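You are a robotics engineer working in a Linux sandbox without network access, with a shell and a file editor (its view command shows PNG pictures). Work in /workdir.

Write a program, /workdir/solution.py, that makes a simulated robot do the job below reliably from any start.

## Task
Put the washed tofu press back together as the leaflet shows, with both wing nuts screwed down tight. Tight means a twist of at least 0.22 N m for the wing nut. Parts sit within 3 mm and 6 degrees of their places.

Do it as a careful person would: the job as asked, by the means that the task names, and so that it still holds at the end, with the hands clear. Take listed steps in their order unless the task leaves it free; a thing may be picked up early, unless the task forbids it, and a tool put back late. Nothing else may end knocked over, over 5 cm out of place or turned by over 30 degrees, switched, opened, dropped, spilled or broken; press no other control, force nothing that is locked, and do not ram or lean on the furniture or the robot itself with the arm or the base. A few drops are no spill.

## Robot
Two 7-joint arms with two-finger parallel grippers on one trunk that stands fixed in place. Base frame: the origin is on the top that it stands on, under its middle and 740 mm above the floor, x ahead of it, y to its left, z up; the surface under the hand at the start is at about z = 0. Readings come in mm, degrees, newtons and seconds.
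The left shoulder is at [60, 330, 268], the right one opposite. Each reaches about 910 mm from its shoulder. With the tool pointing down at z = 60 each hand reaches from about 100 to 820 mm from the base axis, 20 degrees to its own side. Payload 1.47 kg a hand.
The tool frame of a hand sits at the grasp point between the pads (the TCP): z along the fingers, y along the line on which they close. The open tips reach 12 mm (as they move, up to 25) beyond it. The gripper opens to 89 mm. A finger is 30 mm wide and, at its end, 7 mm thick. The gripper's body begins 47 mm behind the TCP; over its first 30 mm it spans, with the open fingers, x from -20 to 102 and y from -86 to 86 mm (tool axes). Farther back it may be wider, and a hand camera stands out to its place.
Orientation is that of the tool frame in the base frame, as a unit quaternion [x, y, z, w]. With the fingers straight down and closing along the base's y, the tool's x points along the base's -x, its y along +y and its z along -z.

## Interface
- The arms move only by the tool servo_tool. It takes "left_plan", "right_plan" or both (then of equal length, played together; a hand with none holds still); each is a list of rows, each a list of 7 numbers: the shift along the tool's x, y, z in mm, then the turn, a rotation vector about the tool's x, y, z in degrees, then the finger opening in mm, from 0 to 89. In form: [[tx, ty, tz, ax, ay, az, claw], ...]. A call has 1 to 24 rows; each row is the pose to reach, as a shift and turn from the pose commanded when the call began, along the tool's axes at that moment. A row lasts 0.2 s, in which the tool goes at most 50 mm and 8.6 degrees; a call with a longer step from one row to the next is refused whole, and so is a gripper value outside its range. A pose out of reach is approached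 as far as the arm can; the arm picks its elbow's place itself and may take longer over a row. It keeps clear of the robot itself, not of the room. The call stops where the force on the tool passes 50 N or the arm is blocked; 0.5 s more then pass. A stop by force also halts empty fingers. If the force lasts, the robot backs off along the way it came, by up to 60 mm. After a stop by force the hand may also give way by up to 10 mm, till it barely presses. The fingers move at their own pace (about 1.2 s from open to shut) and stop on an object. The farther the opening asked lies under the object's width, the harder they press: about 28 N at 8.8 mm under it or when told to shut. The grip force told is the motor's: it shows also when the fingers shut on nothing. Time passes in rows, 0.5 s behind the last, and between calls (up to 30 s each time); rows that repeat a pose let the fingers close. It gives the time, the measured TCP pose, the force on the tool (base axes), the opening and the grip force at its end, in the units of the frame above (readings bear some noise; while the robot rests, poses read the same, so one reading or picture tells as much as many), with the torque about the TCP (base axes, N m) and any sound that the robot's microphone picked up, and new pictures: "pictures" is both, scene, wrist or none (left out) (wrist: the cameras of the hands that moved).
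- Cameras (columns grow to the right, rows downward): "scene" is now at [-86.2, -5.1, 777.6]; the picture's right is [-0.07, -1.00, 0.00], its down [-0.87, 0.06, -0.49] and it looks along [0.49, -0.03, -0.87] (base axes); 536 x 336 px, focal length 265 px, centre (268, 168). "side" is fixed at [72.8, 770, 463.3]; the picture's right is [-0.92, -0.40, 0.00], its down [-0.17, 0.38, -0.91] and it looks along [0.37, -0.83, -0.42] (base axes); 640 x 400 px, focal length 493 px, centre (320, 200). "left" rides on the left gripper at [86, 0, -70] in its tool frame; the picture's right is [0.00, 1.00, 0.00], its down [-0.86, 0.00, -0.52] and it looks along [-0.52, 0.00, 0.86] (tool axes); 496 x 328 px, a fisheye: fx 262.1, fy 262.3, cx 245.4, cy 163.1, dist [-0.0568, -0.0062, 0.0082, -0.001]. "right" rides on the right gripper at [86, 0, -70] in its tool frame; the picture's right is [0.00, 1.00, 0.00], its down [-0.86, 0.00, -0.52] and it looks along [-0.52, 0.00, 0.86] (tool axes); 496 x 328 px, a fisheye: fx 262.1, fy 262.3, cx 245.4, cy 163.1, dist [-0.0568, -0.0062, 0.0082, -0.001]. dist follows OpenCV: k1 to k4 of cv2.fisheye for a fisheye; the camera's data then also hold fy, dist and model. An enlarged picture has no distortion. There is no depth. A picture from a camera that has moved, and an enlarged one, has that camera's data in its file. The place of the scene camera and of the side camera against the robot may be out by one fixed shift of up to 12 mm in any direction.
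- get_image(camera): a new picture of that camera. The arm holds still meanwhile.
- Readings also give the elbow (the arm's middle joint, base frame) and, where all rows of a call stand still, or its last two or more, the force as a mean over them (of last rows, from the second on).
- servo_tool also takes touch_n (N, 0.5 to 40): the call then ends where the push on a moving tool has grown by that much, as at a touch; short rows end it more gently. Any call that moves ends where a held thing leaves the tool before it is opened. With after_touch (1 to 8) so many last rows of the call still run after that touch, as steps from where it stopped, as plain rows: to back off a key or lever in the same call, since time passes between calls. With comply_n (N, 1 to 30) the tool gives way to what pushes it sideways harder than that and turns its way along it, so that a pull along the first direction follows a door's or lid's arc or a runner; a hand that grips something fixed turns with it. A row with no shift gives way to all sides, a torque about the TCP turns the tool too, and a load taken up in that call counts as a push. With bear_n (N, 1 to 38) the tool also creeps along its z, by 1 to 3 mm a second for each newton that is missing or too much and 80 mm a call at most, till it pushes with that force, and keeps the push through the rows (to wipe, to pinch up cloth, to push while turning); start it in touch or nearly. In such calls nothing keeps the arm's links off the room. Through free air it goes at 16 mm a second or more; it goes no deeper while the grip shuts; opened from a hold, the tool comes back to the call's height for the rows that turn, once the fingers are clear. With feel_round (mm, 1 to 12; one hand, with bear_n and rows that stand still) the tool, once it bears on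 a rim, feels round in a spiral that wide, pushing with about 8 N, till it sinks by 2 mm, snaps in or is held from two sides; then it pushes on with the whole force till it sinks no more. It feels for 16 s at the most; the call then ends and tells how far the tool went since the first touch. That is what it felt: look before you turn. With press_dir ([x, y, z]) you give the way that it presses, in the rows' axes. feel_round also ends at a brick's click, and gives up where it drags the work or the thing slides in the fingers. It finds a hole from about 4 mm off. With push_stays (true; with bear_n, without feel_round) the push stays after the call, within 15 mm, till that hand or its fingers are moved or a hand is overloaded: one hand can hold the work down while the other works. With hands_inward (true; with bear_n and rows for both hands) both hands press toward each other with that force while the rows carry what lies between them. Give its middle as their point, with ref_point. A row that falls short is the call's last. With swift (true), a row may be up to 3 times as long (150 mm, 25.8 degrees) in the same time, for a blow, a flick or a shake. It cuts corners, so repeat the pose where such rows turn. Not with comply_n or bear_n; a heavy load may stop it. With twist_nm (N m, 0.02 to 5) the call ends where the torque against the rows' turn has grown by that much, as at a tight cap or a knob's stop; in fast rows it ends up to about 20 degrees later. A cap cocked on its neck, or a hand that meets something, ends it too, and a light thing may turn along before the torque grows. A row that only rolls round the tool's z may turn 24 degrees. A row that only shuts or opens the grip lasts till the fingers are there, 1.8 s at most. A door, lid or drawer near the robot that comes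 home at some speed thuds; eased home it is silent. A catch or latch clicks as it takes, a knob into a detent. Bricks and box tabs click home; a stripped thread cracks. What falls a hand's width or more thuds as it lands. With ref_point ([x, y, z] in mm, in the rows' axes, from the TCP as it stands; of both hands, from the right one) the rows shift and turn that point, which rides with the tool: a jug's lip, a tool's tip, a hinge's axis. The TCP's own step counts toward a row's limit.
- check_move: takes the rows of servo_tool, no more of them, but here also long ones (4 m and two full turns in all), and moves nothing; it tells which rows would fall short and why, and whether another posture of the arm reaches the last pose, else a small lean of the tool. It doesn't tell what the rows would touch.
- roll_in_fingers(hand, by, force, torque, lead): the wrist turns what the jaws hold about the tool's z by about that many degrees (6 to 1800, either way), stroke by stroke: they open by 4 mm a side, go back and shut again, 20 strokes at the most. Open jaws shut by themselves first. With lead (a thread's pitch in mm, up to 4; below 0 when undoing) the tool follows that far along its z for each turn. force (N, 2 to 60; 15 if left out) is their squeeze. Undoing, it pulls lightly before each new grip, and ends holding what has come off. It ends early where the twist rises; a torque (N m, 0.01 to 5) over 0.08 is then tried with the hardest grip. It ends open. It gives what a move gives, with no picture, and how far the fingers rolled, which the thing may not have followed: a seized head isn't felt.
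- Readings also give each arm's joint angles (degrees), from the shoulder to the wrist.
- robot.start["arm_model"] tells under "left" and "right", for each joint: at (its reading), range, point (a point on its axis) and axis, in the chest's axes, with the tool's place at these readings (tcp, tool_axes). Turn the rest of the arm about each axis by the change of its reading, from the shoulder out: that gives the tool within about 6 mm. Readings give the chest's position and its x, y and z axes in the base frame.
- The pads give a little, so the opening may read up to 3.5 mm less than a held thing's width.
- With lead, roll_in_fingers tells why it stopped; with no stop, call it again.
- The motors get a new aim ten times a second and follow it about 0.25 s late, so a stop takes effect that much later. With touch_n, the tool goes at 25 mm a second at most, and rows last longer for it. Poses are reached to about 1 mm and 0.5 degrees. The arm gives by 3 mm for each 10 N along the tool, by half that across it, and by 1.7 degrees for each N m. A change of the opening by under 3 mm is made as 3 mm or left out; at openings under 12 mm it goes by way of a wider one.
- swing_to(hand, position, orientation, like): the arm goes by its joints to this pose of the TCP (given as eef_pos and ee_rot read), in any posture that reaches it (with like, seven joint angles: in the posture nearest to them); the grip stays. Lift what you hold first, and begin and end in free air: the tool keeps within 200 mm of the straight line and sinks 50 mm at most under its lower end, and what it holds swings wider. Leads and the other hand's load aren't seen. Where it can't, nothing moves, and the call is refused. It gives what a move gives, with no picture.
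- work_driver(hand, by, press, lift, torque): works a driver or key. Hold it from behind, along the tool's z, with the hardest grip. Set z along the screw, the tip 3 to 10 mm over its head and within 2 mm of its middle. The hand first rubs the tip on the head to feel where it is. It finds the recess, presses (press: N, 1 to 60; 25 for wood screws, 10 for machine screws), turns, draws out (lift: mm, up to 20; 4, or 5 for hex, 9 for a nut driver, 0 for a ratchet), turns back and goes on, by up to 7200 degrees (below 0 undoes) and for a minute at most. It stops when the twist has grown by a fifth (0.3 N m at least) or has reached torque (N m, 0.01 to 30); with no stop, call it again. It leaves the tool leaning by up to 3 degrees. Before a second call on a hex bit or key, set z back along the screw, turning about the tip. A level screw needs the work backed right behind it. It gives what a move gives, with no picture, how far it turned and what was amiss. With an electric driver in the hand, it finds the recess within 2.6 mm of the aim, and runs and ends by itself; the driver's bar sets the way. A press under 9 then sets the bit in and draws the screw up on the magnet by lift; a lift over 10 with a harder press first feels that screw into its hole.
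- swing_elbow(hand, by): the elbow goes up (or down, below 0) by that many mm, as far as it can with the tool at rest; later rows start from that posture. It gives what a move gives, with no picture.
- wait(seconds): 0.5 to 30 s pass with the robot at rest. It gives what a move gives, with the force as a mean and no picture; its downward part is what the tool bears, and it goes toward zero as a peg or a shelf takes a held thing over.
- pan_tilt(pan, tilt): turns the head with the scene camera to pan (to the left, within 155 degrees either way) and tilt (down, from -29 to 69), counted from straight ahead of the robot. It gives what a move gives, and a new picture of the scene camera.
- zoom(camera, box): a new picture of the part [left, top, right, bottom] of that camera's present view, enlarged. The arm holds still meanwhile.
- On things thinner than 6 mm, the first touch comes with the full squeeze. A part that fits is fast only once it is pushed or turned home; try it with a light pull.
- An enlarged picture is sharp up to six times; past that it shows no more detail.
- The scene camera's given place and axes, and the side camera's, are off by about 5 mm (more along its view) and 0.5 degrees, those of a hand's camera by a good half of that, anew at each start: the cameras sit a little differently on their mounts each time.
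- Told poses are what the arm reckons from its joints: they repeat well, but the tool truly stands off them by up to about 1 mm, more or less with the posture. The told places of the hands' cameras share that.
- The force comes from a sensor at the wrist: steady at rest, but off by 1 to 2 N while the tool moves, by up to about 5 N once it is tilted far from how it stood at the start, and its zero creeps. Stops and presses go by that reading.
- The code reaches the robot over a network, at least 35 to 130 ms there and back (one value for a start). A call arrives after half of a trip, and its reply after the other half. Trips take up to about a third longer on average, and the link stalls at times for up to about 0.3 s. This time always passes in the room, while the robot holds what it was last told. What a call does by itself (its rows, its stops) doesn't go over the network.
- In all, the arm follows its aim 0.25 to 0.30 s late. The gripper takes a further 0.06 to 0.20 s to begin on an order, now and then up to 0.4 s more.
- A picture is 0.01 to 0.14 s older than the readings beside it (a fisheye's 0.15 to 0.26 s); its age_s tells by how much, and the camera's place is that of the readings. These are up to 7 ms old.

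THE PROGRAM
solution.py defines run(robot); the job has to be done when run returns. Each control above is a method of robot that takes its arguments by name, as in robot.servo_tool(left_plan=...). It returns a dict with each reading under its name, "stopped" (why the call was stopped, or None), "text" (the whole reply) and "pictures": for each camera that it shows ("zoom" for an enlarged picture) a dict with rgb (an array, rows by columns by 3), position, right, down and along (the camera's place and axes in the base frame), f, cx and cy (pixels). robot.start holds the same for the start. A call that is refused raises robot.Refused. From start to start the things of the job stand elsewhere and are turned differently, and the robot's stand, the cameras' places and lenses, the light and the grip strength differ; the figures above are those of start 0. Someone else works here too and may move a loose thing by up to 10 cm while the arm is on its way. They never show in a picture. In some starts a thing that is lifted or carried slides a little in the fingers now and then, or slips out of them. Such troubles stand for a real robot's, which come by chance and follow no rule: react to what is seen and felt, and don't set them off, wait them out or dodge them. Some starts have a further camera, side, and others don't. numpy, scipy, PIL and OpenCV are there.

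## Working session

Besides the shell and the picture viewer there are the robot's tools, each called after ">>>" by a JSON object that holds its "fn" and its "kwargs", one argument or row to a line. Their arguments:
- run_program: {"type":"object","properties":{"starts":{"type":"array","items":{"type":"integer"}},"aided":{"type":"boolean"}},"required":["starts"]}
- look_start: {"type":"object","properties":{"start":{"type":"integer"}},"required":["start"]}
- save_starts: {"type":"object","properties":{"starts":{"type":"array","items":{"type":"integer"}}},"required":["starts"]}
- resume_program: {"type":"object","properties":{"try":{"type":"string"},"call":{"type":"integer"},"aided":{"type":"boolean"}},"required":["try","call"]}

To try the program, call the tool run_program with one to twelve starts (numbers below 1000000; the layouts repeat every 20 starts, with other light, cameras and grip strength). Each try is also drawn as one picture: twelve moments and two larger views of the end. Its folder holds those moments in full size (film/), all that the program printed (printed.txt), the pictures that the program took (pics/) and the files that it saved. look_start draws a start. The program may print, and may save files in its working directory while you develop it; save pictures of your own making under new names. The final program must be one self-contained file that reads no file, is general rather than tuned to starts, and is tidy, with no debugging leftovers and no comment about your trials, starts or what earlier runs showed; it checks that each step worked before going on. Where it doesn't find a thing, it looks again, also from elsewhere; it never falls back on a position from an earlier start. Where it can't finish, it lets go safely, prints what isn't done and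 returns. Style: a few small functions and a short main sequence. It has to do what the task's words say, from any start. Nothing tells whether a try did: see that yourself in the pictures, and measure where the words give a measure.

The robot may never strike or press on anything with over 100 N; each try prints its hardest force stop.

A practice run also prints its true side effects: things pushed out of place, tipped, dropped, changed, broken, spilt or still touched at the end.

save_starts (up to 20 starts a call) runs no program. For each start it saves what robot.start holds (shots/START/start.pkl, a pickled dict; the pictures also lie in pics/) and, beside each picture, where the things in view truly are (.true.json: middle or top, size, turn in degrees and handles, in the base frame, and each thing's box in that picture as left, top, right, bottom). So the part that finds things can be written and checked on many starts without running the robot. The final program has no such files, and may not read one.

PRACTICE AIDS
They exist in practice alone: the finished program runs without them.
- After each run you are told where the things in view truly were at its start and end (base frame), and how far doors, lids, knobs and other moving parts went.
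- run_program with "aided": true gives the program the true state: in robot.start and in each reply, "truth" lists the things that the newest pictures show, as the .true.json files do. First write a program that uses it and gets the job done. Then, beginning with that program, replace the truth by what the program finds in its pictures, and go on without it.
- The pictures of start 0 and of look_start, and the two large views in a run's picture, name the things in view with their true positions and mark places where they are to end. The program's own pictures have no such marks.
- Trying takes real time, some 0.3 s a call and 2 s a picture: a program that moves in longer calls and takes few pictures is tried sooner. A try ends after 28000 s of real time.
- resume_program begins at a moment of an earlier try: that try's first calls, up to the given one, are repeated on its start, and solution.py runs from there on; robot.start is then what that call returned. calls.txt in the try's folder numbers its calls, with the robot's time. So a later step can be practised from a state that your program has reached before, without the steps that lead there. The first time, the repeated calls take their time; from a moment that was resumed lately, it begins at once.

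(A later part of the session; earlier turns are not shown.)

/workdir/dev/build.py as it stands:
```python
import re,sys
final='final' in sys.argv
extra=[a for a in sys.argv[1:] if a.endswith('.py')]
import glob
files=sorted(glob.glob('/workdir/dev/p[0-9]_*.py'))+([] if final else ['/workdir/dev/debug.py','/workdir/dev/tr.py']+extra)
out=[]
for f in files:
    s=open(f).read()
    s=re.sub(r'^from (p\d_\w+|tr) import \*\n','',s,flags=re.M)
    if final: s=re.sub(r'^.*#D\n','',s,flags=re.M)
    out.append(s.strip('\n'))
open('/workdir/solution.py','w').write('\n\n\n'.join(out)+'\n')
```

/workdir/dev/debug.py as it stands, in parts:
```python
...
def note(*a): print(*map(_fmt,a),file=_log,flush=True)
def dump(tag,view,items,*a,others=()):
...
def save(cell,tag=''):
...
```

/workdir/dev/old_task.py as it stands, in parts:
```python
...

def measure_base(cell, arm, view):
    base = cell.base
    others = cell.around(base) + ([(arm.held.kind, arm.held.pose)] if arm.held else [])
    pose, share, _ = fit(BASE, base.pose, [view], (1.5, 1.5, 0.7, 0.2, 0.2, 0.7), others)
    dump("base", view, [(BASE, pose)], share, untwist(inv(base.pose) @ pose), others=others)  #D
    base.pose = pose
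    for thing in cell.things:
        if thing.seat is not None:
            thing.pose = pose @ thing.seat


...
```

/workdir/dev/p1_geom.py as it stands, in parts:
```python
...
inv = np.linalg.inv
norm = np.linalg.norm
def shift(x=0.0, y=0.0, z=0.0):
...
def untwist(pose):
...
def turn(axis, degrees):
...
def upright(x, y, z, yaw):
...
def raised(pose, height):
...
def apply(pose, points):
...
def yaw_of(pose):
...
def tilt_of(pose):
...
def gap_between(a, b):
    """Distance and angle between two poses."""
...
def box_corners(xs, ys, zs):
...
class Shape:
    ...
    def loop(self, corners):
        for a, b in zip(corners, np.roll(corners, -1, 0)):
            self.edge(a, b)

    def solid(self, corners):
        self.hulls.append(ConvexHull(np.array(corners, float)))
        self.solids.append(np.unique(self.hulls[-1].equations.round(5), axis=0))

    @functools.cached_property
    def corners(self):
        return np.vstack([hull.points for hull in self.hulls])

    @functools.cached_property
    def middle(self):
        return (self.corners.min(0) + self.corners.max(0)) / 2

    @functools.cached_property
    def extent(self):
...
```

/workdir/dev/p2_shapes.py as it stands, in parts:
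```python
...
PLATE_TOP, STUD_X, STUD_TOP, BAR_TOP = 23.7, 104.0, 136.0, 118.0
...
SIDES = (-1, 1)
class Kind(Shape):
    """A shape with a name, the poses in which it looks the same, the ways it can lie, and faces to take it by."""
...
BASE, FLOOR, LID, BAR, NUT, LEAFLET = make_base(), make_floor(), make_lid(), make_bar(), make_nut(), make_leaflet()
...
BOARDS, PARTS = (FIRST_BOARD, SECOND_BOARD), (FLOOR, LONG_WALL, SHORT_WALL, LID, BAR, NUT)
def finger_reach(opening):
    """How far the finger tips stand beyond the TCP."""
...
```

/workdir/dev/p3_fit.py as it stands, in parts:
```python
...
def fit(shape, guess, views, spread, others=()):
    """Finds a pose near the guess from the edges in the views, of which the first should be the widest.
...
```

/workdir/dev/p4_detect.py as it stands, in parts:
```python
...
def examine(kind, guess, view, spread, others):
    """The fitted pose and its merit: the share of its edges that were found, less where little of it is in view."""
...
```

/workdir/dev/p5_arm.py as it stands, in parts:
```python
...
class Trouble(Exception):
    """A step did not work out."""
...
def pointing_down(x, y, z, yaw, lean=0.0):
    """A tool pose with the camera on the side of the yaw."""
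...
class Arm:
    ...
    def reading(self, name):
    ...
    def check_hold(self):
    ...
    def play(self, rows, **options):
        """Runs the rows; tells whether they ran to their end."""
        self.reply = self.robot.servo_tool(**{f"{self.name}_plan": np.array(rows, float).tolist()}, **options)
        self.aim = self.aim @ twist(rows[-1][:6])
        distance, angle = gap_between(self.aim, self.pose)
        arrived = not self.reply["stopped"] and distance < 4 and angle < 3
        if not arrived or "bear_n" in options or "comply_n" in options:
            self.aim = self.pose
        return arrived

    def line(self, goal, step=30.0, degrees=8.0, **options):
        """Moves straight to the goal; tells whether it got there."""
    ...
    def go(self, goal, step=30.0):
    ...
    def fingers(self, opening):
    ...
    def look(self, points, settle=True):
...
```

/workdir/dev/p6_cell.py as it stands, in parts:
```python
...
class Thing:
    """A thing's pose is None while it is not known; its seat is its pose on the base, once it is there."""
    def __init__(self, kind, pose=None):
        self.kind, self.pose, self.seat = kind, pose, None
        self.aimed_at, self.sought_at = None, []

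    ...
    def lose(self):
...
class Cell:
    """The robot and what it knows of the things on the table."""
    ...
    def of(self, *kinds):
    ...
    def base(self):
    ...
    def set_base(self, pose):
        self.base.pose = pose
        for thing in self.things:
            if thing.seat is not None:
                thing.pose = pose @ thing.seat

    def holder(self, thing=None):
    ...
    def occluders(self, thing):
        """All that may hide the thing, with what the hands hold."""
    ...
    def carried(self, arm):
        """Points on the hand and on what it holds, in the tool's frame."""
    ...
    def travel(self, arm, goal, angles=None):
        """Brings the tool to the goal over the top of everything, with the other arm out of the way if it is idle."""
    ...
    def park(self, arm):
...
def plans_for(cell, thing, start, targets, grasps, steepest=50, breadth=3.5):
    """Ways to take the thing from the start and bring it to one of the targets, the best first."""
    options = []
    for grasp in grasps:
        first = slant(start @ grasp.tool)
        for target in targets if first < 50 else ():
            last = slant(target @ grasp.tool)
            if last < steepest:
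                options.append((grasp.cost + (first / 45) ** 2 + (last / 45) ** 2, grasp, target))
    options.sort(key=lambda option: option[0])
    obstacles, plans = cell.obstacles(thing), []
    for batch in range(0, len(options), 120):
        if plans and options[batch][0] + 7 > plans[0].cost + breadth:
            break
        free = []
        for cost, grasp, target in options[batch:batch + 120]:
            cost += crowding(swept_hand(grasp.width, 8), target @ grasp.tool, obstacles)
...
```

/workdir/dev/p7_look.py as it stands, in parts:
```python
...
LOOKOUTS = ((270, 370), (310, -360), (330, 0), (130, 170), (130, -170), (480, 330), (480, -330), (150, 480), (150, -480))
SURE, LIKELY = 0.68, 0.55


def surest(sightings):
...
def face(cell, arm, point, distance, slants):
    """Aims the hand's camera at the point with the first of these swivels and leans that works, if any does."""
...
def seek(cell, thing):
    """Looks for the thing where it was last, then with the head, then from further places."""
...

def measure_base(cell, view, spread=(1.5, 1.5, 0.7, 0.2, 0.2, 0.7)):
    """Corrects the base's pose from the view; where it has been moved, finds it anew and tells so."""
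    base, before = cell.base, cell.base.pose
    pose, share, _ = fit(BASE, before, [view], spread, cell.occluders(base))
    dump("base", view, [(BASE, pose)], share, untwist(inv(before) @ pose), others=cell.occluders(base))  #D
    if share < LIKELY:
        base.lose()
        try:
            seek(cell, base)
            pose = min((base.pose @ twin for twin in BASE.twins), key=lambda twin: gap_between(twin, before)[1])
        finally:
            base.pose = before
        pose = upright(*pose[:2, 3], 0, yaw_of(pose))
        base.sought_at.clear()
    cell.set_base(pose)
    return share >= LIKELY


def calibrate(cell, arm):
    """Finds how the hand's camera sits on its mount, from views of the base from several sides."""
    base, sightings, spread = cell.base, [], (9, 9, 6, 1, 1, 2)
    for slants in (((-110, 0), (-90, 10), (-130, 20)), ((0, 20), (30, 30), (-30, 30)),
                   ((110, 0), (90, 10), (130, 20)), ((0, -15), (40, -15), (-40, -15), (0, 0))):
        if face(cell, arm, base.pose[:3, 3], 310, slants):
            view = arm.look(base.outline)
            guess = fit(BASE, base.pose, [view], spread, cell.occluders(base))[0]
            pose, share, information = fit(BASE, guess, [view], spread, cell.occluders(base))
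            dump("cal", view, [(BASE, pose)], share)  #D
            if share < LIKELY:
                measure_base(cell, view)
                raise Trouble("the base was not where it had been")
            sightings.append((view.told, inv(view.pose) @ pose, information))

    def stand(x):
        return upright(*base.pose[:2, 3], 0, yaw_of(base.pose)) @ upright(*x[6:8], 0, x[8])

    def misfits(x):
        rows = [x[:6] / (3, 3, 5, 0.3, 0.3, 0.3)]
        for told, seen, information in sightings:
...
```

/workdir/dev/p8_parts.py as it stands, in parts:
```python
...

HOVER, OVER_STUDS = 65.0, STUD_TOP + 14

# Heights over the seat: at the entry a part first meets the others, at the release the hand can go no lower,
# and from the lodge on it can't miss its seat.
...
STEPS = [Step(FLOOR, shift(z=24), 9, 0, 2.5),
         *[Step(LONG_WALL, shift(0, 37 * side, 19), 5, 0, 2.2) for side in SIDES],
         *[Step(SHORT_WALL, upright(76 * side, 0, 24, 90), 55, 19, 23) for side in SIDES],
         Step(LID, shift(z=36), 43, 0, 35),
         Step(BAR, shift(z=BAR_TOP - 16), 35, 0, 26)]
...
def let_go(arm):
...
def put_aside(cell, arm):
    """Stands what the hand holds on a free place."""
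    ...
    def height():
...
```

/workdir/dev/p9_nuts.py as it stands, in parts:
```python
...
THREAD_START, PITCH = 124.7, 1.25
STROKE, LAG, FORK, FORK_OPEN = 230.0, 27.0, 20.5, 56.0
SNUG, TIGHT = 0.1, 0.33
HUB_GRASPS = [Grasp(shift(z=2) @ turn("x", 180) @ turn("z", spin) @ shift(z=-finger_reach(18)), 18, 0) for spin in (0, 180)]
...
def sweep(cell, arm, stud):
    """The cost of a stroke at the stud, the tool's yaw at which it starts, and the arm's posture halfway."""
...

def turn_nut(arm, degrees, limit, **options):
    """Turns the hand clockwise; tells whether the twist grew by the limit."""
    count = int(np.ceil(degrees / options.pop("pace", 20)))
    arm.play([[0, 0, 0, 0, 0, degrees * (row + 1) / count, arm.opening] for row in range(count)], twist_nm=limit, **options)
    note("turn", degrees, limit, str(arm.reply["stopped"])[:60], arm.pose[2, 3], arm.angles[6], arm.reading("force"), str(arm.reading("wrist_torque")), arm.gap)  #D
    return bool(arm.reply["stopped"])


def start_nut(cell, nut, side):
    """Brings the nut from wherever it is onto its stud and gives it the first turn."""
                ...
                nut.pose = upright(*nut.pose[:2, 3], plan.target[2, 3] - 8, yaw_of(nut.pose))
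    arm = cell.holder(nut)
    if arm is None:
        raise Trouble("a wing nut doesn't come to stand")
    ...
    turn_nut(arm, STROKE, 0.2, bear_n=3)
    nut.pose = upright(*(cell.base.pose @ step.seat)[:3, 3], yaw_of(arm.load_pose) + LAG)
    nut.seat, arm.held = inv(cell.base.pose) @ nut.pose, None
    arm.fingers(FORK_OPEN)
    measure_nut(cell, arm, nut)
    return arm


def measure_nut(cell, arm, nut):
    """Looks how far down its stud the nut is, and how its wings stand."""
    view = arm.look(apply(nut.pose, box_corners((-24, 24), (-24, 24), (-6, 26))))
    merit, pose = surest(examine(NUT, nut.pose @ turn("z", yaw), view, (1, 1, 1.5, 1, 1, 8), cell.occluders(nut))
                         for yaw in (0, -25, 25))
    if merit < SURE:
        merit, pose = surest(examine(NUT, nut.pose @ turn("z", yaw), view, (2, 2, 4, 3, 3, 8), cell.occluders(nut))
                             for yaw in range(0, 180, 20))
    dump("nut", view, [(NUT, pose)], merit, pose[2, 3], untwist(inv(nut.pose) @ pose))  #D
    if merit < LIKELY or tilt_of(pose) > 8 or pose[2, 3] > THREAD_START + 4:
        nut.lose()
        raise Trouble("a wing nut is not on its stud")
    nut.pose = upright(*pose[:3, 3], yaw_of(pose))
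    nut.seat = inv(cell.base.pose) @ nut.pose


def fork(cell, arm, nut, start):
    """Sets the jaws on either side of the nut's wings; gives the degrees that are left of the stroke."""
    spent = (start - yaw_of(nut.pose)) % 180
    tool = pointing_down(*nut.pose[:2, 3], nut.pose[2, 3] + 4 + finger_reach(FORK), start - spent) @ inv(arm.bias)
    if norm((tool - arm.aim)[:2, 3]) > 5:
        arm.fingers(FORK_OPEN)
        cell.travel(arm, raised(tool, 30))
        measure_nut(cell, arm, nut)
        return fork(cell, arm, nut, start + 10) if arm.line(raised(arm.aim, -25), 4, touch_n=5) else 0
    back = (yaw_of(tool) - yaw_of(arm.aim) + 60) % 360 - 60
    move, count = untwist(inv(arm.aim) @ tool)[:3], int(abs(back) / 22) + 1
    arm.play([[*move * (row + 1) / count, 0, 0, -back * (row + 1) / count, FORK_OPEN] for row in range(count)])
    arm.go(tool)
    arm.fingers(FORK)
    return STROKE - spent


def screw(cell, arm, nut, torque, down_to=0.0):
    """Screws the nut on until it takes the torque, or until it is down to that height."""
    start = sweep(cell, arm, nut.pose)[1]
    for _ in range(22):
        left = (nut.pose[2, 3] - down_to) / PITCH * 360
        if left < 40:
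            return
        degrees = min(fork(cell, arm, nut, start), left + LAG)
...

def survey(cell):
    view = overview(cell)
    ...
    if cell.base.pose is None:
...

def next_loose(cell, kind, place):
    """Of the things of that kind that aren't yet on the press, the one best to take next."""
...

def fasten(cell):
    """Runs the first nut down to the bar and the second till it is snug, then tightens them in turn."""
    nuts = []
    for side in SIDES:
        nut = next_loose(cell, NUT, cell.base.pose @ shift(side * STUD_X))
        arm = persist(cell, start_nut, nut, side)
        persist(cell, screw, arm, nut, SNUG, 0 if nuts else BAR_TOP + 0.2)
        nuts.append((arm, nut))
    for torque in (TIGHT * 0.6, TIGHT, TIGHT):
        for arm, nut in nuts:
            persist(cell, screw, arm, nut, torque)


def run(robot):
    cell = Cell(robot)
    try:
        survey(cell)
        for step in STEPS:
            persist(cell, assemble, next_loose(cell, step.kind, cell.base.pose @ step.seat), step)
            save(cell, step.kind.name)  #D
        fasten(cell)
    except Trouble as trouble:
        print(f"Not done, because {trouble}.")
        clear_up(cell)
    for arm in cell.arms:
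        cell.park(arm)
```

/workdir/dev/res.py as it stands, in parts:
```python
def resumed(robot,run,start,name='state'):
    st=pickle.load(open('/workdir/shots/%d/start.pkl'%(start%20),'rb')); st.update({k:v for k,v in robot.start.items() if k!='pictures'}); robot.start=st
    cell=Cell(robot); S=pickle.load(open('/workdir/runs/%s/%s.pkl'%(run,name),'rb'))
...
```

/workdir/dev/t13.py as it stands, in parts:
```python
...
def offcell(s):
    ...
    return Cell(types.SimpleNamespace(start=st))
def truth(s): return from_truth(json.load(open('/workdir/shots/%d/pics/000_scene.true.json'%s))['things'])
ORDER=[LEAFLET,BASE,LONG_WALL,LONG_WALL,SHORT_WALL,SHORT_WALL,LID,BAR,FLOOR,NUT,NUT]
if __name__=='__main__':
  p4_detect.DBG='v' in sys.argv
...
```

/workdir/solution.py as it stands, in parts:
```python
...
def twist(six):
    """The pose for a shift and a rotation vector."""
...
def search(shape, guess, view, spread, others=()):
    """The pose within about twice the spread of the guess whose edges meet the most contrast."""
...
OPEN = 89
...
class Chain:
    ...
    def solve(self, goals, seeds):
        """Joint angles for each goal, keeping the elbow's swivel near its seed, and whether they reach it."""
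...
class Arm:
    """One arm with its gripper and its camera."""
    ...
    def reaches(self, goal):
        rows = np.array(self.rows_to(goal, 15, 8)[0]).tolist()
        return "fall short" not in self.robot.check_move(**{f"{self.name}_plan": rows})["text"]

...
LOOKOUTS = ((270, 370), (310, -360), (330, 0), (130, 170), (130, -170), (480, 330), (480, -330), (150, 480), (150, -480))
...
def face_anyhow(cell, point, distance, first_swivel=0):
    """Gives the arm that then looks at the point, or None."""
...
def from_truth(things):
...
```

```bash
cd /workdir/dev; cp -r /workdir/dev /workdir/tmp/dev_018; python3 - <<'E'
import re
def sub(f,a,b,n=1):
    s=open(f).read(); assert s.count(a)>=1,(f,a); s=s.replace(a,b) if n==0 else s.replace(a,b,n); open(f,'w').write(s)
# base
sub('p6_cell.py','''                thing.pose = pose @ thing.seat
''','''                thing.pose = None if pose is None else pose @ thing.seat

    def seated(self):
        return [thing for thing in self.things if thing.seat is not None]
''')
sub('p6_cell.py','''        for thing in self.things:
            if thing.seat is not None:
                thing.pose = None if''','''        for thing in self.seated():
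            thing.pose = None if''')
sub('p6_cell.py','''                options.append((grasp.cost + (first / 45) ** 2 + (last / 45) ** 2, grasp, target))''',
'''                way = norm((target - start)[:2, 3]) / 300
                options.append((grasp.cost + (first / 45) ** 2 + (last / 45) ** 2 + way, grasp, target))''')
s=open('p7_look.py').read()
a=s.index('def measure_base'); b=s.index('def calibrate')
s=s[:a]+'''def seek_base(cell, arm):
    """Finds the base anew, as one shape with all that sits on it."""
    before, whole = cell.base.pose, Kind("press")
    whole.rods, whole.twins = BASE.rods, [np.eye(4)]
    for kind, seat in [(BASE, np.eye(4))] + [(thing.kind, thing.seat) for thing in cell.seated()]:
        whole.include(kind, seat)
    press = Thing(whole, before)
    press.lose()
    arm.line(raised(arm.aim, max(0, OVER_STUDS + 20 - apply(arm.aim, cell.carried(arm))[:, 2].min())))
    cell.set_base(None)
    try:
        seek(cell, press)
        pose = min((press.pose @ twin for twin in BASE.twins), key=lambda twin: gap_between(twin, before)[1])
        before = upright(*pose[:2, 3], 0, yaw_of(pose))
    finally:
        cell.set_base(before)


def measure_base(cell, arm, view):
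    """Corrects the base's pose from the view; where it has been moved, finds it anew and tells so."""
    before, others = cell.base.pose, cell.occluders(cell.base)
    pose, share, _ = fit(BASE, before, [view], (1.5, 1.5, 0.7, 0.2, 0.2, 0.7), others)
    if share < LIKELY:
        farther, more, _ = fit(BASE, before, [view], (6, 6, 1, 0.3, 0.3, 3), others)
        pose, share = (farther, more) if more > share + 0.12 else (pose, share)
    dump("base", view, [(BASE, pose)], share, untwist(inv(before) @ pose), others=others)  #D
    if share > 0.42:
        cell.set_base(pose)
    elif not any(examine(thing.kind, thing.pose, view, (1.5, 1.5, 1, 1, 1, 1), cell.occluders(thing)).merit > SURE
                 for thing in cell.seated()):
        seek_base(cell, arm)
        return False
    return True


'''+s[b:]
s=s.replace('''                measure_base(cell, view)
''','''                seek_base(cell, arm)
''')
s=s.replace('SURE, LIKELY = 0.68, 0.55\n','SURE, LIKELY = 0.68, 0.55\nHOVER, OVER_STUDS = 65.0, STUD_TOP + 14\n')
open('p7_look.py','w').write(s)
sub('p8_parts.py','HOVER, OVER_STUDS = 65.0, STUD_TOP + 14\n\n','')
sub('p8_parts.py','measure_base(cell, view)','measure_base(cell, arm, view)',0)
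sub('p1_geom.py','''    @functools.cached_property
    def corners''','''    def include(self, shape, pose):
        self.points = np.vstack([self.points, apply(pose, shape.points)])
        self.ways = np.vstack([self.ways, shape.ways @ pose[:3, :3].T])
        for hull in shape.hulls:
            self.solid(apply(pose, hull.points))

    @functools.cached_property
    def corners''')
E
grep -n "589\.\|116[0-9]\." /workdir/runs/018_start0/calls.txt | head; tail -22 /workdir/runs/018_start0/calls.txt | cut -c1-150; cat x4.py | head -40
```

```text
508:508 589.5 s wait
509:509 589.7 s zoom
910:910 1161.0 s servo_tool
911:911 1162.1 s wait
912:912 1162.2 s zoom
913:913 1162.8 s check_move
914:914 1163.9 s servo_tool
915:915 1168.5 s swing_to
894 1144.3 s servo_tool
895 1145.4 s wait
896 1145.5 s zoom
897 1146.9 s servo_tool
898 1147.2 s check_move
899 1148.2 s servo_tool
900 1149.7 s swing_to
901 1149.8 s check_move
902 1150.7 s servo_tool
903 1151.8 s wait
904 1152.0 s zoom
905 1154.4 s servo_tool
906 1155.2 s servo_tool
907 1156.1 s servo_tool
908 1157.7 s servo_tool
909 1159.3 s servo_tool
910 1161.0 s servo_tool
911 1162.1 s wait
912 1162.2 s zoom
913 1162.8 s check_move
914 1163.9 s servo_tool
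915 1168.5 s swing_to
def st(arm,tag):
    note(tag,str(arm.reply['stopped'])[:80],'z',arm.pose[2,3],'xy',arm.pose[:2,3]-arm.ref,'J',arm.angles[[0,2,6]],'F',arm.reading('force'),'T',str(arm.reading('wrist_torque')),'gap',arm.gap,'t',arm.reply['t'])
def see(cell,arm,nut,stud):
    view=arm.look(apply(stud,box_corners((-22,22),(-22,22),(-20,12))))
    res=[fit(NUT,g,[view],(1,1,2,1,1,8),cell.around(nut)) for g in [upright(*stud[:2,3],nut.pose[2,3],yaw_of(view.tool)+a) for a in (-30,0,30)]]
    pose,share,_=max(res,key=lambda r:r[1])
    dump('nut',view,[(NUT,pose)],share,pose[:3,3]-stud[:3,3],yaw_of(inv(view.tool@turn('x',180))@pose),pose[:3,2])
    nut.pose=pose
def run(robot):
    cell=resumed(robot,'016_start0',0)
    arm=cell.arms[1]; nut=cell.of(NUT)[1]; arm.opening=56
    stud=cell.base.pose@shift(-STUD_X,0,STUD_TOP)
    arm.ref=arm.pose[:2,3]
    nut.pose=upright(*stud[:2,3],125,0)
    see(cell,arm,nut,stud)
    for stroke in range(14):
        back=180+(25 if stroke else 20)
        arm.play([[0,0,0,0,0,-back*(i+1)/9,56] for i in range(9)]); st(arm,'back')
        if stroke%3==0: see(cell,arm,nut,stud)
        arm.fingers(20.5); st(arm,'shut')
        ok=arm.play([[0,0,0.6*(i+1)/10,0,0,205*(i+1)/10,20.5] for i in range(10)],twist_nm=0.15); st(arm,'turn')
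        if not ok:
            note(arm.reply['text'][:400])
            break
        arm.fingers(56)
    save(cell)
```

```bash
cd /workdir/dev; python3 - <<'E'
s=open('p9_nuts.py').read()
a=s.index('def measure_nut'); b=s.index('def survey')
s=s[:a]+'''def measure_nut(cell, arm, nut):
    """Looks how far down its stud the nut is and how its wings stand, from where the hand is or else from the side."""
    for swivel in (None, 40, -40):
        if swivel is not None:
            if not face(cell, arm, nut.middle, 230, [(swivel, 0), (swivel, 15), (0, 0)]):
                continue
            measure_base(cell, arm, arm.look(cell.base.outline))
        view = arm.look(apply(nut.pose, box_corners((-24, 24), (-24, 24), (-10, 26))))
        for yaws, spread, least in (((0, -25, 25), (1, 1, 1.5, 1, 1, 8), SURE), (range(0, 180, 20), (2, 2, 4, 3, 3, 8), LIKELY)):
            merit, pose = surest(examine(NUT, nut.pose @ turn("z", yaw), view, spread, cell.occluders(nut)) for yaw in yaws)
            dump("nut", view, [(NUT, pose)], merit, pose[2, 3], untwist(inv(nut.pose) @ pose))  #D
            if merit > least and tilt_of(pose) < 8 and pose[2, 3] < THREAD_START + 4:
                nut.pose = upright(*pose[:3, 3], yaw_of(pose))
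                nut.seat = inv(cell.base.pose) @ nut.pose
                return
    nut.lose()
    raise Trouble("a wing nut is not on its stud")


def fork(cell, arm, nut, start):
    """Sets the jaws on either side of the nut's wings; gives the degrees that are left of the stroke."""
    def astride():
        return pointing_down(*nut.pose[:2, 3], nut.pose[2, 3] + 4 + finger_reach(FORK), start - spent) @ inv(arm.bias)

    spent = (start - yaw_of(nut.pose)) % 180
    if norm((astride() - arm.aim)[:3, 3]) > 6:
        arm.fingers(FORK_OPEN)
        cell.travel(arm, raised(astride(), 30))
        measure_nut(cell, arm, nut)
        spent += (start - spent - yaw_of(nut.pose) + 90) % 180 - 90
        cell.travel(arm, raised(astride(), 30))
        if not arm.line(astride(), 4, touch_n=5):
            raise Trouble("the jaws don't get round a wing nut")
    else:
        back = (yaw_of(astride()) - yaw_of(arm.aim) + 60) % 360 - 60
        move, count = untwist(inv(arm.aim) @ astride())[:3], int(abs(back) / 22) + 1
        arm.play([[*move * (row + 1) / count, 0, 0, -back * (row + 1) / count, FORK_OPEN] for row in range(count)])
        arm.go(astride())
    arm.fingers(FORK)
    return STROKE - spent


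def stroke(cell, arm, nut, start, torque, most):
    """Turns the nut by one stroke, in small steps once it resists; gives the torque that it took."""
    degrees = min(fork(cell, arm, nut, start), most + LAG)
    idle, before, taken = arm.reading("wrist_torque")[2], yaw_of(arm.pose), [0.0]

    def turned():
        return (before - yaw_of(arm.pose) + 20) % 360 - 20

    if turn_nut(arm, degrees, min(torque, 0.2), pace=10 if nut.pose[2, 3] < BAR_TOP + 1.2 else 20):
        while max(taken) < torque and turned() < degrees and len(taken) < 12:
            arm.play([[0, 0, 0, 0, 0, 2, FORK]] * 3)
            taken.append(arm.reading("wrist_torque")[2] - idle)
        note("steps", idle, np.array(taken), turned())  #D
    nut.pose = nut.pose @ turn("z", -max(0, turned() - LAG))
    arm.fingers(FORK_OPEN)
    measure_nut(cell, arm, nut)
    return max(taken)


def screw(cell, nut, side, torque, down_to=0.0):
    """Screws the nut onto its stud until it takes the torque, or until it is down to that height."""
    if nut.seat is None:
        start_nut(cell, nut, side)
    arm = nut.turned_by
    start = sweep(cell, arm, nut.pose)[1]
    for _ in range(24):
        left = (nut.pose[2, 3] - down_to) / PITCH * 360
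        if left < 40:
            return
        if stroke(cell, arm, nut, start, torque, left) >= min(torque, ENOUGH):
            if nut.pose[2, 3] < BAR_TOP + 3:
                return
            raise Trouble("a wing nut binds above the cross bar")
    raise Trouble("a wing nut doesn't get tight")


# ---------------------------------------------------------------- the job

def persist(cell, action, *arguments):
    """Tries the action several times, and clears up what a failure leaves."""
    for _ in range(6):
        try:
            return action(cell, *arguments)
        except Trouble as trouble:
            note("TROUBLE", trouble)  #D
            print(f"That didn't work: {trouble}.")
            last = trouble
            if not isinstance(trouble, Moved):
                clear_up(cell)
    raise last


def clear_up(cell):
    """Lifts the hands out of the work, and puts down what they still hold."""
    for arm in cell.arms:
        arm.refused.clear()
        try:
            arm.line(raised(arm.aim, np.clip(OVER_STUDS + 30 - arm.aim[2, 3], 0, 60)), 10)
            arm.check_hold()
            if arm.held:
                put_aside(cell, arm)
        except Trouble as trouble:
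            note("TROUBLE in clearing up", trouble)  #D
            print(f"While clearing up: {trouble}.")


'''+s[b:]
a=s.index('def fasten')
s=s[:a]+'''def fasten(cell):
    """Runs the first nut down to the bar and the second till it is snug, then tightens them in turn."""
    nuts = []
    for side in SIDES:
        nuts.append(next_loose(cell, NUT, cell.base.pose @ shift(side * STUD_X)))
        persist(cell, screw, nuts[-1], side, SNUG, BAR_TOP + 0.2 if side == SIDES[0] else 0)
        save(cell, "nut")  #D
    for torque in (TIGHT * 0.6, TIGHT, TIGHT):
        for nut, side in zip(nuts, SIDES):
            persist(cell, screw, nut, side, torque)


def withdraw(cell):
    """Lowers whatever a hand still holds until it rests, lets go, and takes both hands away."""
    for arm in cell.arms:
        try:
            if arm.held:
                arm.line(raised(arm.aim, -arm.aim[2, 3]), 5, touch_n=4)
                let_go(arm)
            cell.park(arm)
        except Trouble as trouble:
            print(f"While withdrawing: {trouble}.")
            arm.line(raised(arm.aim, 100))


def run(robot):
    cell = Cell(robot)
    try:
        survey(cell)
        for step in STEPS:
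            persist(cell, assemble, next_loose(cell, step.kind, cell.base.pose @ step.seat), step)
            save(cell, step.kind.name)  #D
        fasten(cell)
        print("The press is together and both wing nuts are tight.")
    except Trouble as trouble:
        missing = [thing.kind.name for thing in cell.of(*PARTS) if thing.seat is None]
        print(f"Not done: {trouble}. The wing nuts are not tight. Not in place: {', '.join(missing) or 'nothing'}.")
    withdraw(cell)
'''
s=s.replace('''    nut.seat, arm.held = inv(cell.base.pose) @ nut.pose, None
    arm.fingers(FORK_OPEN)
    measure_nut(cell, arm, nut)
    return arm
''','''    nut.seat, nut.turned_by, arm.held = inv(cell.base.pose) @ nut.pose, arm, None
    arm.fingers(FORK_OPEN)
    measure_nut(cell, arm, nut)
''')
s=s.replace('SNUG, TIGHT = 0.1, 0.33','SNUG, ENOUGH, TIGHT = 0.1, 0.28, 0.34')
s=s.replace('''def turn_nut(arm, degrees, limit, **options):''','''def turn_nut(arm, degrees, limit, pace=20, **options):''').replace('''degrees / options.pop("pace", 20)))''','''degrees / pace))''')
s=s.replace('''    count = int(np.ceil(degrees / pace))''','''    count = int(np.clip(np.ceil(degrees / pace), 1, 24))''')
open('p9_nuts.py','w').write(s)
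s=open('p6_cell.py').read()
s=s.replace("self.aimed_at, self.sought_at = None, []","self.aimed_at, self.turned_by, self.sought_at = None, None, []")
open('p6_cell.py','w').write(s)
s=open('p5_arm.py').read()
s=s.replace('''        self.reply = self.robot.servo_tool(**{f"{self.name}_plan": np.array(rows, float).tolist()}, **options)
''','''        try:
            self.reply = self.robot.servo_tool(**{f"{self.name}_plan": np.array(rows, float).tolist()}, **options)
        except self.robot.Refused as refusal:
            raise Trouble(f"a move was refused: {refusal}") from None
        heard(self)  #D
''')
s=s.replace('''        self.aim = self.pose
        if self.reply["stopped"]:
''','''        self.aim = self.pose
        heard(self)  #D
        if self.reply["stopped"]:
''')
open('p5_arm.py','w').write(s)
s=open('debug.py').read()
s+='''_keys=set()
def heard(arm):
    r=arm.reply; new=[k for k in r if k not in _keys]
    if _keys and new or any('sound' in k or 'heard' in k for k in r if r[k] is not None and k!='pictures'):
        note('HEARD t',r.get('t'),[(k,str(r[k])[:80]) for k in r if k in new or 'sound' in k or 'heard' in k])
    _keys.update(k for k in r if 'sound' not in k)
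    st=str(r['stopped'])
    if r['stopped'] and 'torque grew' not in st and 'touch' not in st[:70]: note('STOP t',r.get('t'),st[:150])
'''
open('debug.py','w').write(s)
E
grep -rhi "thud\|click\|sound" /workdir/runs/*/log.txt /workdir/runs/*/printed.txt 2>/dev/null | cut -c1-300 | head -5; grep -rh "stopped in row" /workdir/runs/*/printed.txt | cut -c1-200 | head -5;  python3 -c "
import pickle;s=pickle.load(open('/workdir/shots/0/start.pkl','rb'));print(s.keys())"
```

```text
dict_keys(['stopped', 'text', 't', 'left_eef_pos', 'left_ee_rot', 'left_force', 'left_wrist_torque', 'left_finger_gap', 'left_finger_force', 'left_joint angles', 'left_elbow', 'right_eef_pos', 'right_ee_rot', 'right_force', 'right_wrist_torque', 'right_finger_gap', 'right_finger_force', 'right_joint angles', 'right_elbow', 'chest position', 'chest axes', 'head pan, tilt', 'pictures', 'arm_model'])
```

```bash
cd /workdir/dev; python3 - <<'E'
s=open('debug.py').read()
a=s.index('_keys=set()')
s=s[:a]+'''import re
def heard(arm):
    r=arm.reply
    m=re.search(r'.{0,60}(sound|heard|thud|crack|click|microphone).{0,100}',r.get('text',''))
    if m: note('HEARD t',r.get('t'),m.group(0))
    st=str(r['stopped'])
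    if r['stopped'] and 'torque grew' not in st and 'touch' not in st: note('STOP t',r.get('t'),st[:170])
'''
open('debug.py','w').write(s)
E
cat > mock.py <<'E'
"""Kinematic stand-in for the robot, perception replaced by the truth: tests the planning only."""
import pickle,sys,json,time,types,subprocess,os
subprocess.run(['python3','/workdir/dev/build.py','out=/workdir/tmp/mock_sol.py'])
os.makedirs('/workdir/tmp/mock',exist_ok=True); os.chdir('/workdir/tmp/mock')
exec(open('/workdir/tmp/mock_sol.py').read())
VERB='v' in sys.argv
LOG=[]
def note(*a):
    LOG.append(' '.join(map(_fmt,a)))
    if VERB: print(LOG[-1][:200])
def save(*a): pass
class Mock:
    class Refused(Exception): pass
    def __init__(s,n):
        s.start=pickle.load(open('/workdir/shots/%d/start.pkl'%n,'rb'))
        s.r={k:v for k,v in s.start.items()}
        s.calls=0; s.chains={}; s.pose={}; s.cell=None; s.worst=99
    def setup(s,cell):
        s.cell=cell
        for a in cell.arms:
            s.chains[a.name]=a.chain; s.set(a.name,a.pose,a.angles)
    def set(s,h,pose,angles):
        s.pose[h]=pose; s.r[h+'_eef_pos']=pose[:3,3].tolist(); s.r[h+'_ee_rot']=Rotation.from_matrix(pose[:3,:3]).as_quat().tolist(); s.r[h+'_joint angles']=list(angles)
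    def reply(s,stopped=None):
        s.calls+=1; return dict(s.r,stopped=stopped,text='')
    def track(s,h,rows):
        q=np.array(s.r[h+'_joint angles']); out=[]
        for row in rows:
            g=s.pose[h]@twist(row[:6]); a,ok=s.chains[h].solve(g[None],q[None])
            if not ok[0]: return out,False
            q=a[0]; out.append((g,q,row[6]))
        return out,True
    def servo_tool(s,left_plan=None,right_plan=None,**o):
        h='left' if left_plan else 'right'; rows=left_plan or right_plan
        assert 1<=len(rows)<=24
        d=np.diff(np.vstack([np.zeros(7),rows]),axis=0)
        assert (norm(d[:,:3],axis=1)<=50).all() and ((norm(d[:,3:6],axis=1)<=8.6)|(norm(d[:,3:5],axis=1)<1e-6)&(abs(d[:,5])<=24)).all(),d
        assert all(0<=r[6]<=89 for r in rows)
        arm=[a for a in s.cell.arms if a.name==h][0]
        out,ok=s.track(h,rows[::max(1,len(rows)//3)][:-1]+rows[-1:]) if len(rows)>1 else s.track(h,rows)
        if out: s.set(h,*out[-1][:2]); s.r[h+'_finger_gap']=max(out[-1][2],arm.width if arm.held else 0)
        if not ok: note('MOCK short',h,s.r[h+'_joint angles'])
        return s.reply(None)
    def check_move(s,left_plan=None,right_plan=None):
        h='left' if left_plan else 'right'; rows=left_plan or right_plan
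        return dict(text='ok' if s.track(h,rows[::3]+rows[-1:])[1] else 'fall short')
    def swing_to(s,hand,position,orientation,like):
        g=shift(*position); g[:3,:3]=Rotation.from_quat(orientation).as_matrix(); s.set(hand,g,like); return s.reply()
    def wait(s,seconds): return s.reply()
def look(self,points,settle=True):
    if self.held: self.held.pose=self.load_pose
    return types.SimpleNamespace(tool=self.pose)
Arm.look=look
TRUE={}
def survey(cell):
    cell.robot.setup(cell)
    T=from_truth(json.load(open('/workdir/shots/%d/pics/000_scene.true.json'%N))['things'])
    for f in ('left','right','side'):
        p='/workdir/shots/%d/pics/000_%s.true.json'%(N,f)
        if os.path.exists(p):
            T+=[t for t in from_truth(json.load(open(p))['things']) if all(gap_between(t.pose,u.pose)[0]>1 for u in T)]
    for t in T:
        next(u for u in cell.things if u.kind is t.kind and u.pose is None).pose=t.pose
    miss=[u.kind.name for u in cell.things if u.pose is None]
    if miss: note('MISSING',miss)
    for u in cell.things:
        if u.pose is None and u.kind is NUT: u.pose=upright(250,-170,9,30)@turn('x',90)@shift(z=-11)
    for arm in cell.arms: cell.park(arm)
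    for arm in cell.arms:
        n=sum(face(cell,arm,cell.base.pose[:3,3],310,sl) for sl in (((-110, 0), (-90, 10), (-130, 20)), ((0, 20), (30, 30), (-30, 30)),((110, 0), (90, 10), (130, 20)), ((0, -15), (40, -15), (-40, -15), (0, 0))))
        if n<4: note('CAL',arm.name,n)
    for spot in np.array(LOOKOUTS[1::-1]):
        if face_anyhow(cell,np.array([*spot,0.]),440) is None: note('NOLOOK',spot)
    if HOOK: HOOK(cell)
HOOK=None
def refind(cell,arm,thing): pass
def seek(cell,thing): thing.pose=thing.sought_at[-1]
def measure_hold(cell,arm,view): arm.held.pose=arm.load_pose
def measure_base(cell,arm,view): return True
def sits(cell,arm,thing,seat):
    arm.fingers(OPEN); arm.go(raised(arm.aim,45)); return True
def grip(arm,thing,grasp):
    arm.held,arm.hold,arm.width=thing,inv(arm.pose)@thing.pose,grasp.width; arm.fingers(grasp.width-10); return True
def measure_nut(cell,arm,nut): nut.seat=inv(cell.base.pose)@nut.pose
_stroke=stroke
def stroke(cell,arm,nut,start,torque,most):
    _stroke(cell,arm,nut,start,torque,most); nut.pose=raised(nut.pose,max(-3.5,BAR_TOP-nut.pose[2,3]))
    return 1 if nut.pose[2,3]<BAR_TOP+.1 else 0
_lay=lay_down
def lay_down(cell,arm,target):
    t=arm.held; _lay(cell,arm,target); t.pose=target
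    note('laid',t.kind.name,target[:3,3],tilt_of(target))
if __name__=='__main__':
  for N in [int(a) for a in sys.argv[1:] if a.isdigit()]:
    t0=time.process_time(); LOG.clear(); m=Mock(N); run(m)
    plans=[l.split() for l in LOG if l.startswith('plan')]
    pl=[re.match(r'plan (.*) (left|right) ([\d.]+)',l).groups() for l in LOG if l.startswith('plan')]
    print(N,'cpu %d calls %d'%(time.process_time()-t0,m.calls),' '.join('%s:%s%d'%(n[:2]+n[-1],h[0],float(c)) for n,h,c in pl[1::2]),flush=True)
    for l in LOG:
        if l.split()[0] in ('TROUBLE','MOCK','CAL','NOLOOK','MISSING','refused'): print('    ',l[:150])
E
python3 - <<'E'
s=open('/workdir/dev/build.py').read()
s=s.replace("extra=[a for a in sys.argv[1:] if a.endswith('.py')]","dest=([a[4:] for a in sys.argv if a.startswith('out=')]+['/workdir/solution.py'])[0]\nextra=[a for a in sys.argv[1:] if a.endswith('.py') and not a.startswith('out=')]")
s=s.replace("open('/workdir/solution.py','w')","open(dest,'w')")
open('/workdir/dev/build.py','w').write(s)
E
export OMP_NUM_THREADS=1 OPENBLAS_NUM_THREADS=1; time python3 mock.py 0 2>&1 | tail -20
```

```text
The press is together and both wing nuts are tight.
0 cpu 49 calls 328 slr:l14 lol:l4 lol:l3 shl:l8 shl:r8 lid:r4 crr:r4 wit:r6 wit:l4 wit:r13 wit:r4
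real	0m51.499s
user	0m50.231s
sys	0m0.311s
```

```bash
cd /workdir/dev; export OMP_NUM_THREADS=1 OPENBLAS_NUM_THREADS=1; (python3 mock.py 1 2 3 4 5 6 7 8 9 > /workdir/tmp/m1.txt 2>&1 &) ; sleep 3; timeout 570 python3 mock.py 10 11 12 13 14 15 16 17 18 19 > /workdir/tmp/m2.txt 2>&1; cat /workdir/tmp/m1.txt /workdir/tmp/m2.txt | grep -v "^The press is"
```

```text
That didn't work: a wing nut doesn't come to stand.
That didn't work: a wing nut doesn't come to stand.
That didn't work: a wing nut doesn't come to stand.
That didn't work: a wing nut doesn't come to stand.
That didn't work: a wing nut doesn't come to stand.
That didn't work: a wing nut doesn't come to stand.
Not done: a wing nut doesn't come to stand. The wing nuts are not tight. Not in place: wing nut, wing nut.
1 cpu 210 calls 469 slr:l10 lol:l3 lol:l4 shl:l8 shl:l8 lid:r4 crr:r3
     TROUBLE a wing nut doesn't come to stand
     TROUBLE a wing nut doesn't come to stand
     TROUBLE a wing nut doesn't come to stand
     TROUBLE a wing nut doesn't come to stand
     TROUBLE a wing nut doesn't come to stand
     TROUBLE a wing nut doesn't come to stand
That didn't work: a wing nut lies out of reach.
That didn't work: a wing nut lies out of reach.
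That didn't work: a wing nut lies out of reach.
That didn't work: a wing nut lies out of reach.
That didn't work: a wing nut lies out of reach.
That didn't work: a wing nut lies out of reach.
Not done: a wing nut lies out of reach. The wing nuts are not tight. Not in place: wing nut.
2 cpu 61 calls 233 slr:l10 lol:l4 lol:l3 shl:l8 shl:r8 lid:r4 crr:r3 wit:r19 wit:r4
     TROUBLE a wing nut lies out of reach
     TROUBLE a wing nut lies out of reach
     TROUBLE a wing nut lies out of reach
     TROUBLE a wing nut lies out of reach
     TROUBLE a wing nut lies out of reach
     TROUBLE a wing nut lies out of reach
That didn't work: a wing nut doesn't come to stand.
That didn't work: a wing nut doesn't come to stand.
That didn't work: a wing nut doesn't come to stand.
That didn't work: a wing nut doesn't come to stand.
That didn't work: a wing nut doesn't come to stand.
That didn't work: a wing nut doesn't come to stand.
Not done: a wing nut doesn't come to stand. The wing nuts are not tight. Not in place: wing nut, wing nut.
3 cpu 254 calls 471 slr:l8 lol:l4 lol:l3 shl:l8 shl:l8 lid:r4 crr:r3
10 cpu 55 calls 326 slr:l9 lol:l5 lol:l3 shl:l8 shl:l8 lid:l5 crr:r3 wit:l14 wit:l6 wit:r16 wit:r4
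That didn't work: a wing nut doesn't come to stand.
That didn't work: a wing nut doesn't come to stand.
That didn't work: a wing nut doesn't come to stand.
That didn't work: a wing nut doesn't come to stand.
That didn't work: a wing nut doesn't come to stand.
That didn't work: a wing nut doesn't come to stand.
Not done: a wing nut doesn't come to stand. The wing nuts are not tight. Not in place: wing nut, wing nut.
11 cpu 194 calls 475 slr:l9 lol:l3 lol:l3 shl:l7 shl:l7 lid:r4 crr:r3
     TROUBLE a wing nut doesn't come to stand
     TROUBLE a wing nut doesn't come to stand
     TROUBLE a wing nut doesn't come to stand
     TROUBLE a wing nut doesn't come to stand
     TROUBLE a wing nut doesn't come to stand
     TROUBLE a wing nut doesn't come to stand
That didn't work: the left arm has no free way.
While clearing up: the left arm has no free way.
That didn't work: the left arm has no free way.
While clearing up: the left arm has no free way.
That didn't work: the left arm has no free way.
While clearing up: the left arm has no free way.
That didn't work: the left arm has no free way.
While clearing up: the left arm has no free way.
That didn't work: the left arm has no free way.
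While clearing up: the left arm has no free way.
That didn't work: the left arm has no free way.
While clearing up: the left arm has no free way.
Not done: the left arm has no free way. The wing nuts are not tight. Not in place: short wall, short wall, lid, cross bar, wing nut, wing nut.
12 cpu 32 calls 111 slr:l10 lol:l3 lol:l3 shl:l8
```

```bash
cd /workdir/dev; pkill -f mock.py; cat > t15.py <<'E'
from t13 import *
import os
ims=[]
for s in range(20):
    raw=json.load(open('/workdir/shots/%d/pics/000_scene.true.json'%s))['things']
    for f in ('left','right','side'):
        p='/workdir/shots/%d/pics/000_%s.true.json'%(s,f)
        if os.path.exists(p): raw+=[t for t in json.load(open(p))['things'] if all(norm(np.subtract(t['centre'],u['centre']))>1 for u in raw)]
    T=from_truth(raw); cell=offcell(s)
    im=np.full((230,400,3),255,np.uint8)
    def px(P): return np.c_[200-P[:,1]/3,215-P[:,0]/3].astype(np.int32)
    for sh,pose in [(t.kind,t.pose) for t in sorted(T,key=lambda t:t.kind not in BOARDS)]+cell.frame[:1]:
        for h in sh.hulls: cv2.polylines(im,[cv2.convexHull(px(apply(pose,h.points)))],True,(0,0,255) if sh is NUT else (160,160,160) if sh in BOARDS else (0,0,0),2 if sh is NUT else 1)
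    cv2.putText(im,str(s),(5,20),0,0.7,(255,0,0),2); ims.append(im)
    print(s,cell.arms[0].shoulder.round(),[(np.round(t['centre']).astype(int).tolist(),round(t['yaw']),round(t['tilt'])) for t in raw if t['name']=='wing nut'])
cv2.imwrite('/workdir/tmp/maps.png',np.vstack([np.hstack(ims[i:i+4]) for i in range(0,20,4)]))
E
python3 t15.py
```

```text
0 [ 60. 330. 268.] [([172, 116, 9], 171, 90), ([246, -458, 17], 178, 90)]
1 [ 60. 330. 268.] [([200, 403, 9], -27, 90), ([264, -361, 17], 5, 90)]
2 [ 60. 330. 268.] [([57, 227, 9], -156, 90), ([226, -350, 17], -30, 90)]
3 [ 60. 330. 268.] [([254, 324, 17], -38, 90), ([262, -322, 17], 121, 90)]
4 [ 60. 330. 268.] [([192, 292, 17], 78, 90), ([238, -325, 17], 58, 90)]
5 [ 60. 330. 268.] [([79, 231, 9], -3, 90), ([248, -336, 17], -172, 90)]
6 [ 60. 330. 268.] [([174, 276, 9], -161, 90), ([241, -335, 17], -145, 90)]
7 [ 60. 330. 268.] [([91, 145, 9], 155, 90), ([255, -431, 17], -91, 90)]
8 [ 60. 330. 268.] [([209, 431, 17], -86, 90), ([302, -265, 17], -33, 90)]
9 [ 60. 330. 268.] [([213, 402, 17], 100, 90), ([150, -141, 9], -81, 90)]
10 [ 60. 330. 268.] [([254, 290, 17], -45, 90), ([199, -274, 17], -159, 90)]
11 [ 60. 330. 268.] [([201, 331, 8], -120, 126), ([283, -359, 17], 124, 90)]
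12 [ 60. 330. 268.] [([163, 175, 9], 179, 90), ([246, -473, 17], -43, 90)]
13 [ 60. 330. 268.] [([119, 221, 9], 101, 90), ([237, -474, 17], -72, 90)]
14 [ 60. 330. 268.] [([181, 275, 9], 83, 90), ([250, -301, 17], -107, 90)]
15 [ 60. 330. 268.] [([166, 322, 9], 28, 90), ([252, -287, 17], 151, 90)]
16 [ 60. 330. 268.] [([90, 237, 9], -118, 90), ([243, -474, 17], 97, 90)]
17 [ 60. 330. 268.] [([225, 372, 17], 94, 90), ([266, -418, 17], -49, 90)]
18 [ 60. 330. 268.] [([177, 219, 9], 135, 90), ([304, -378, 17], -64, 90)]
19 [ 60. 330. 268.] [([220, 373, 17], 24, 90), ([240, -298, 17], 146, 90)]
```

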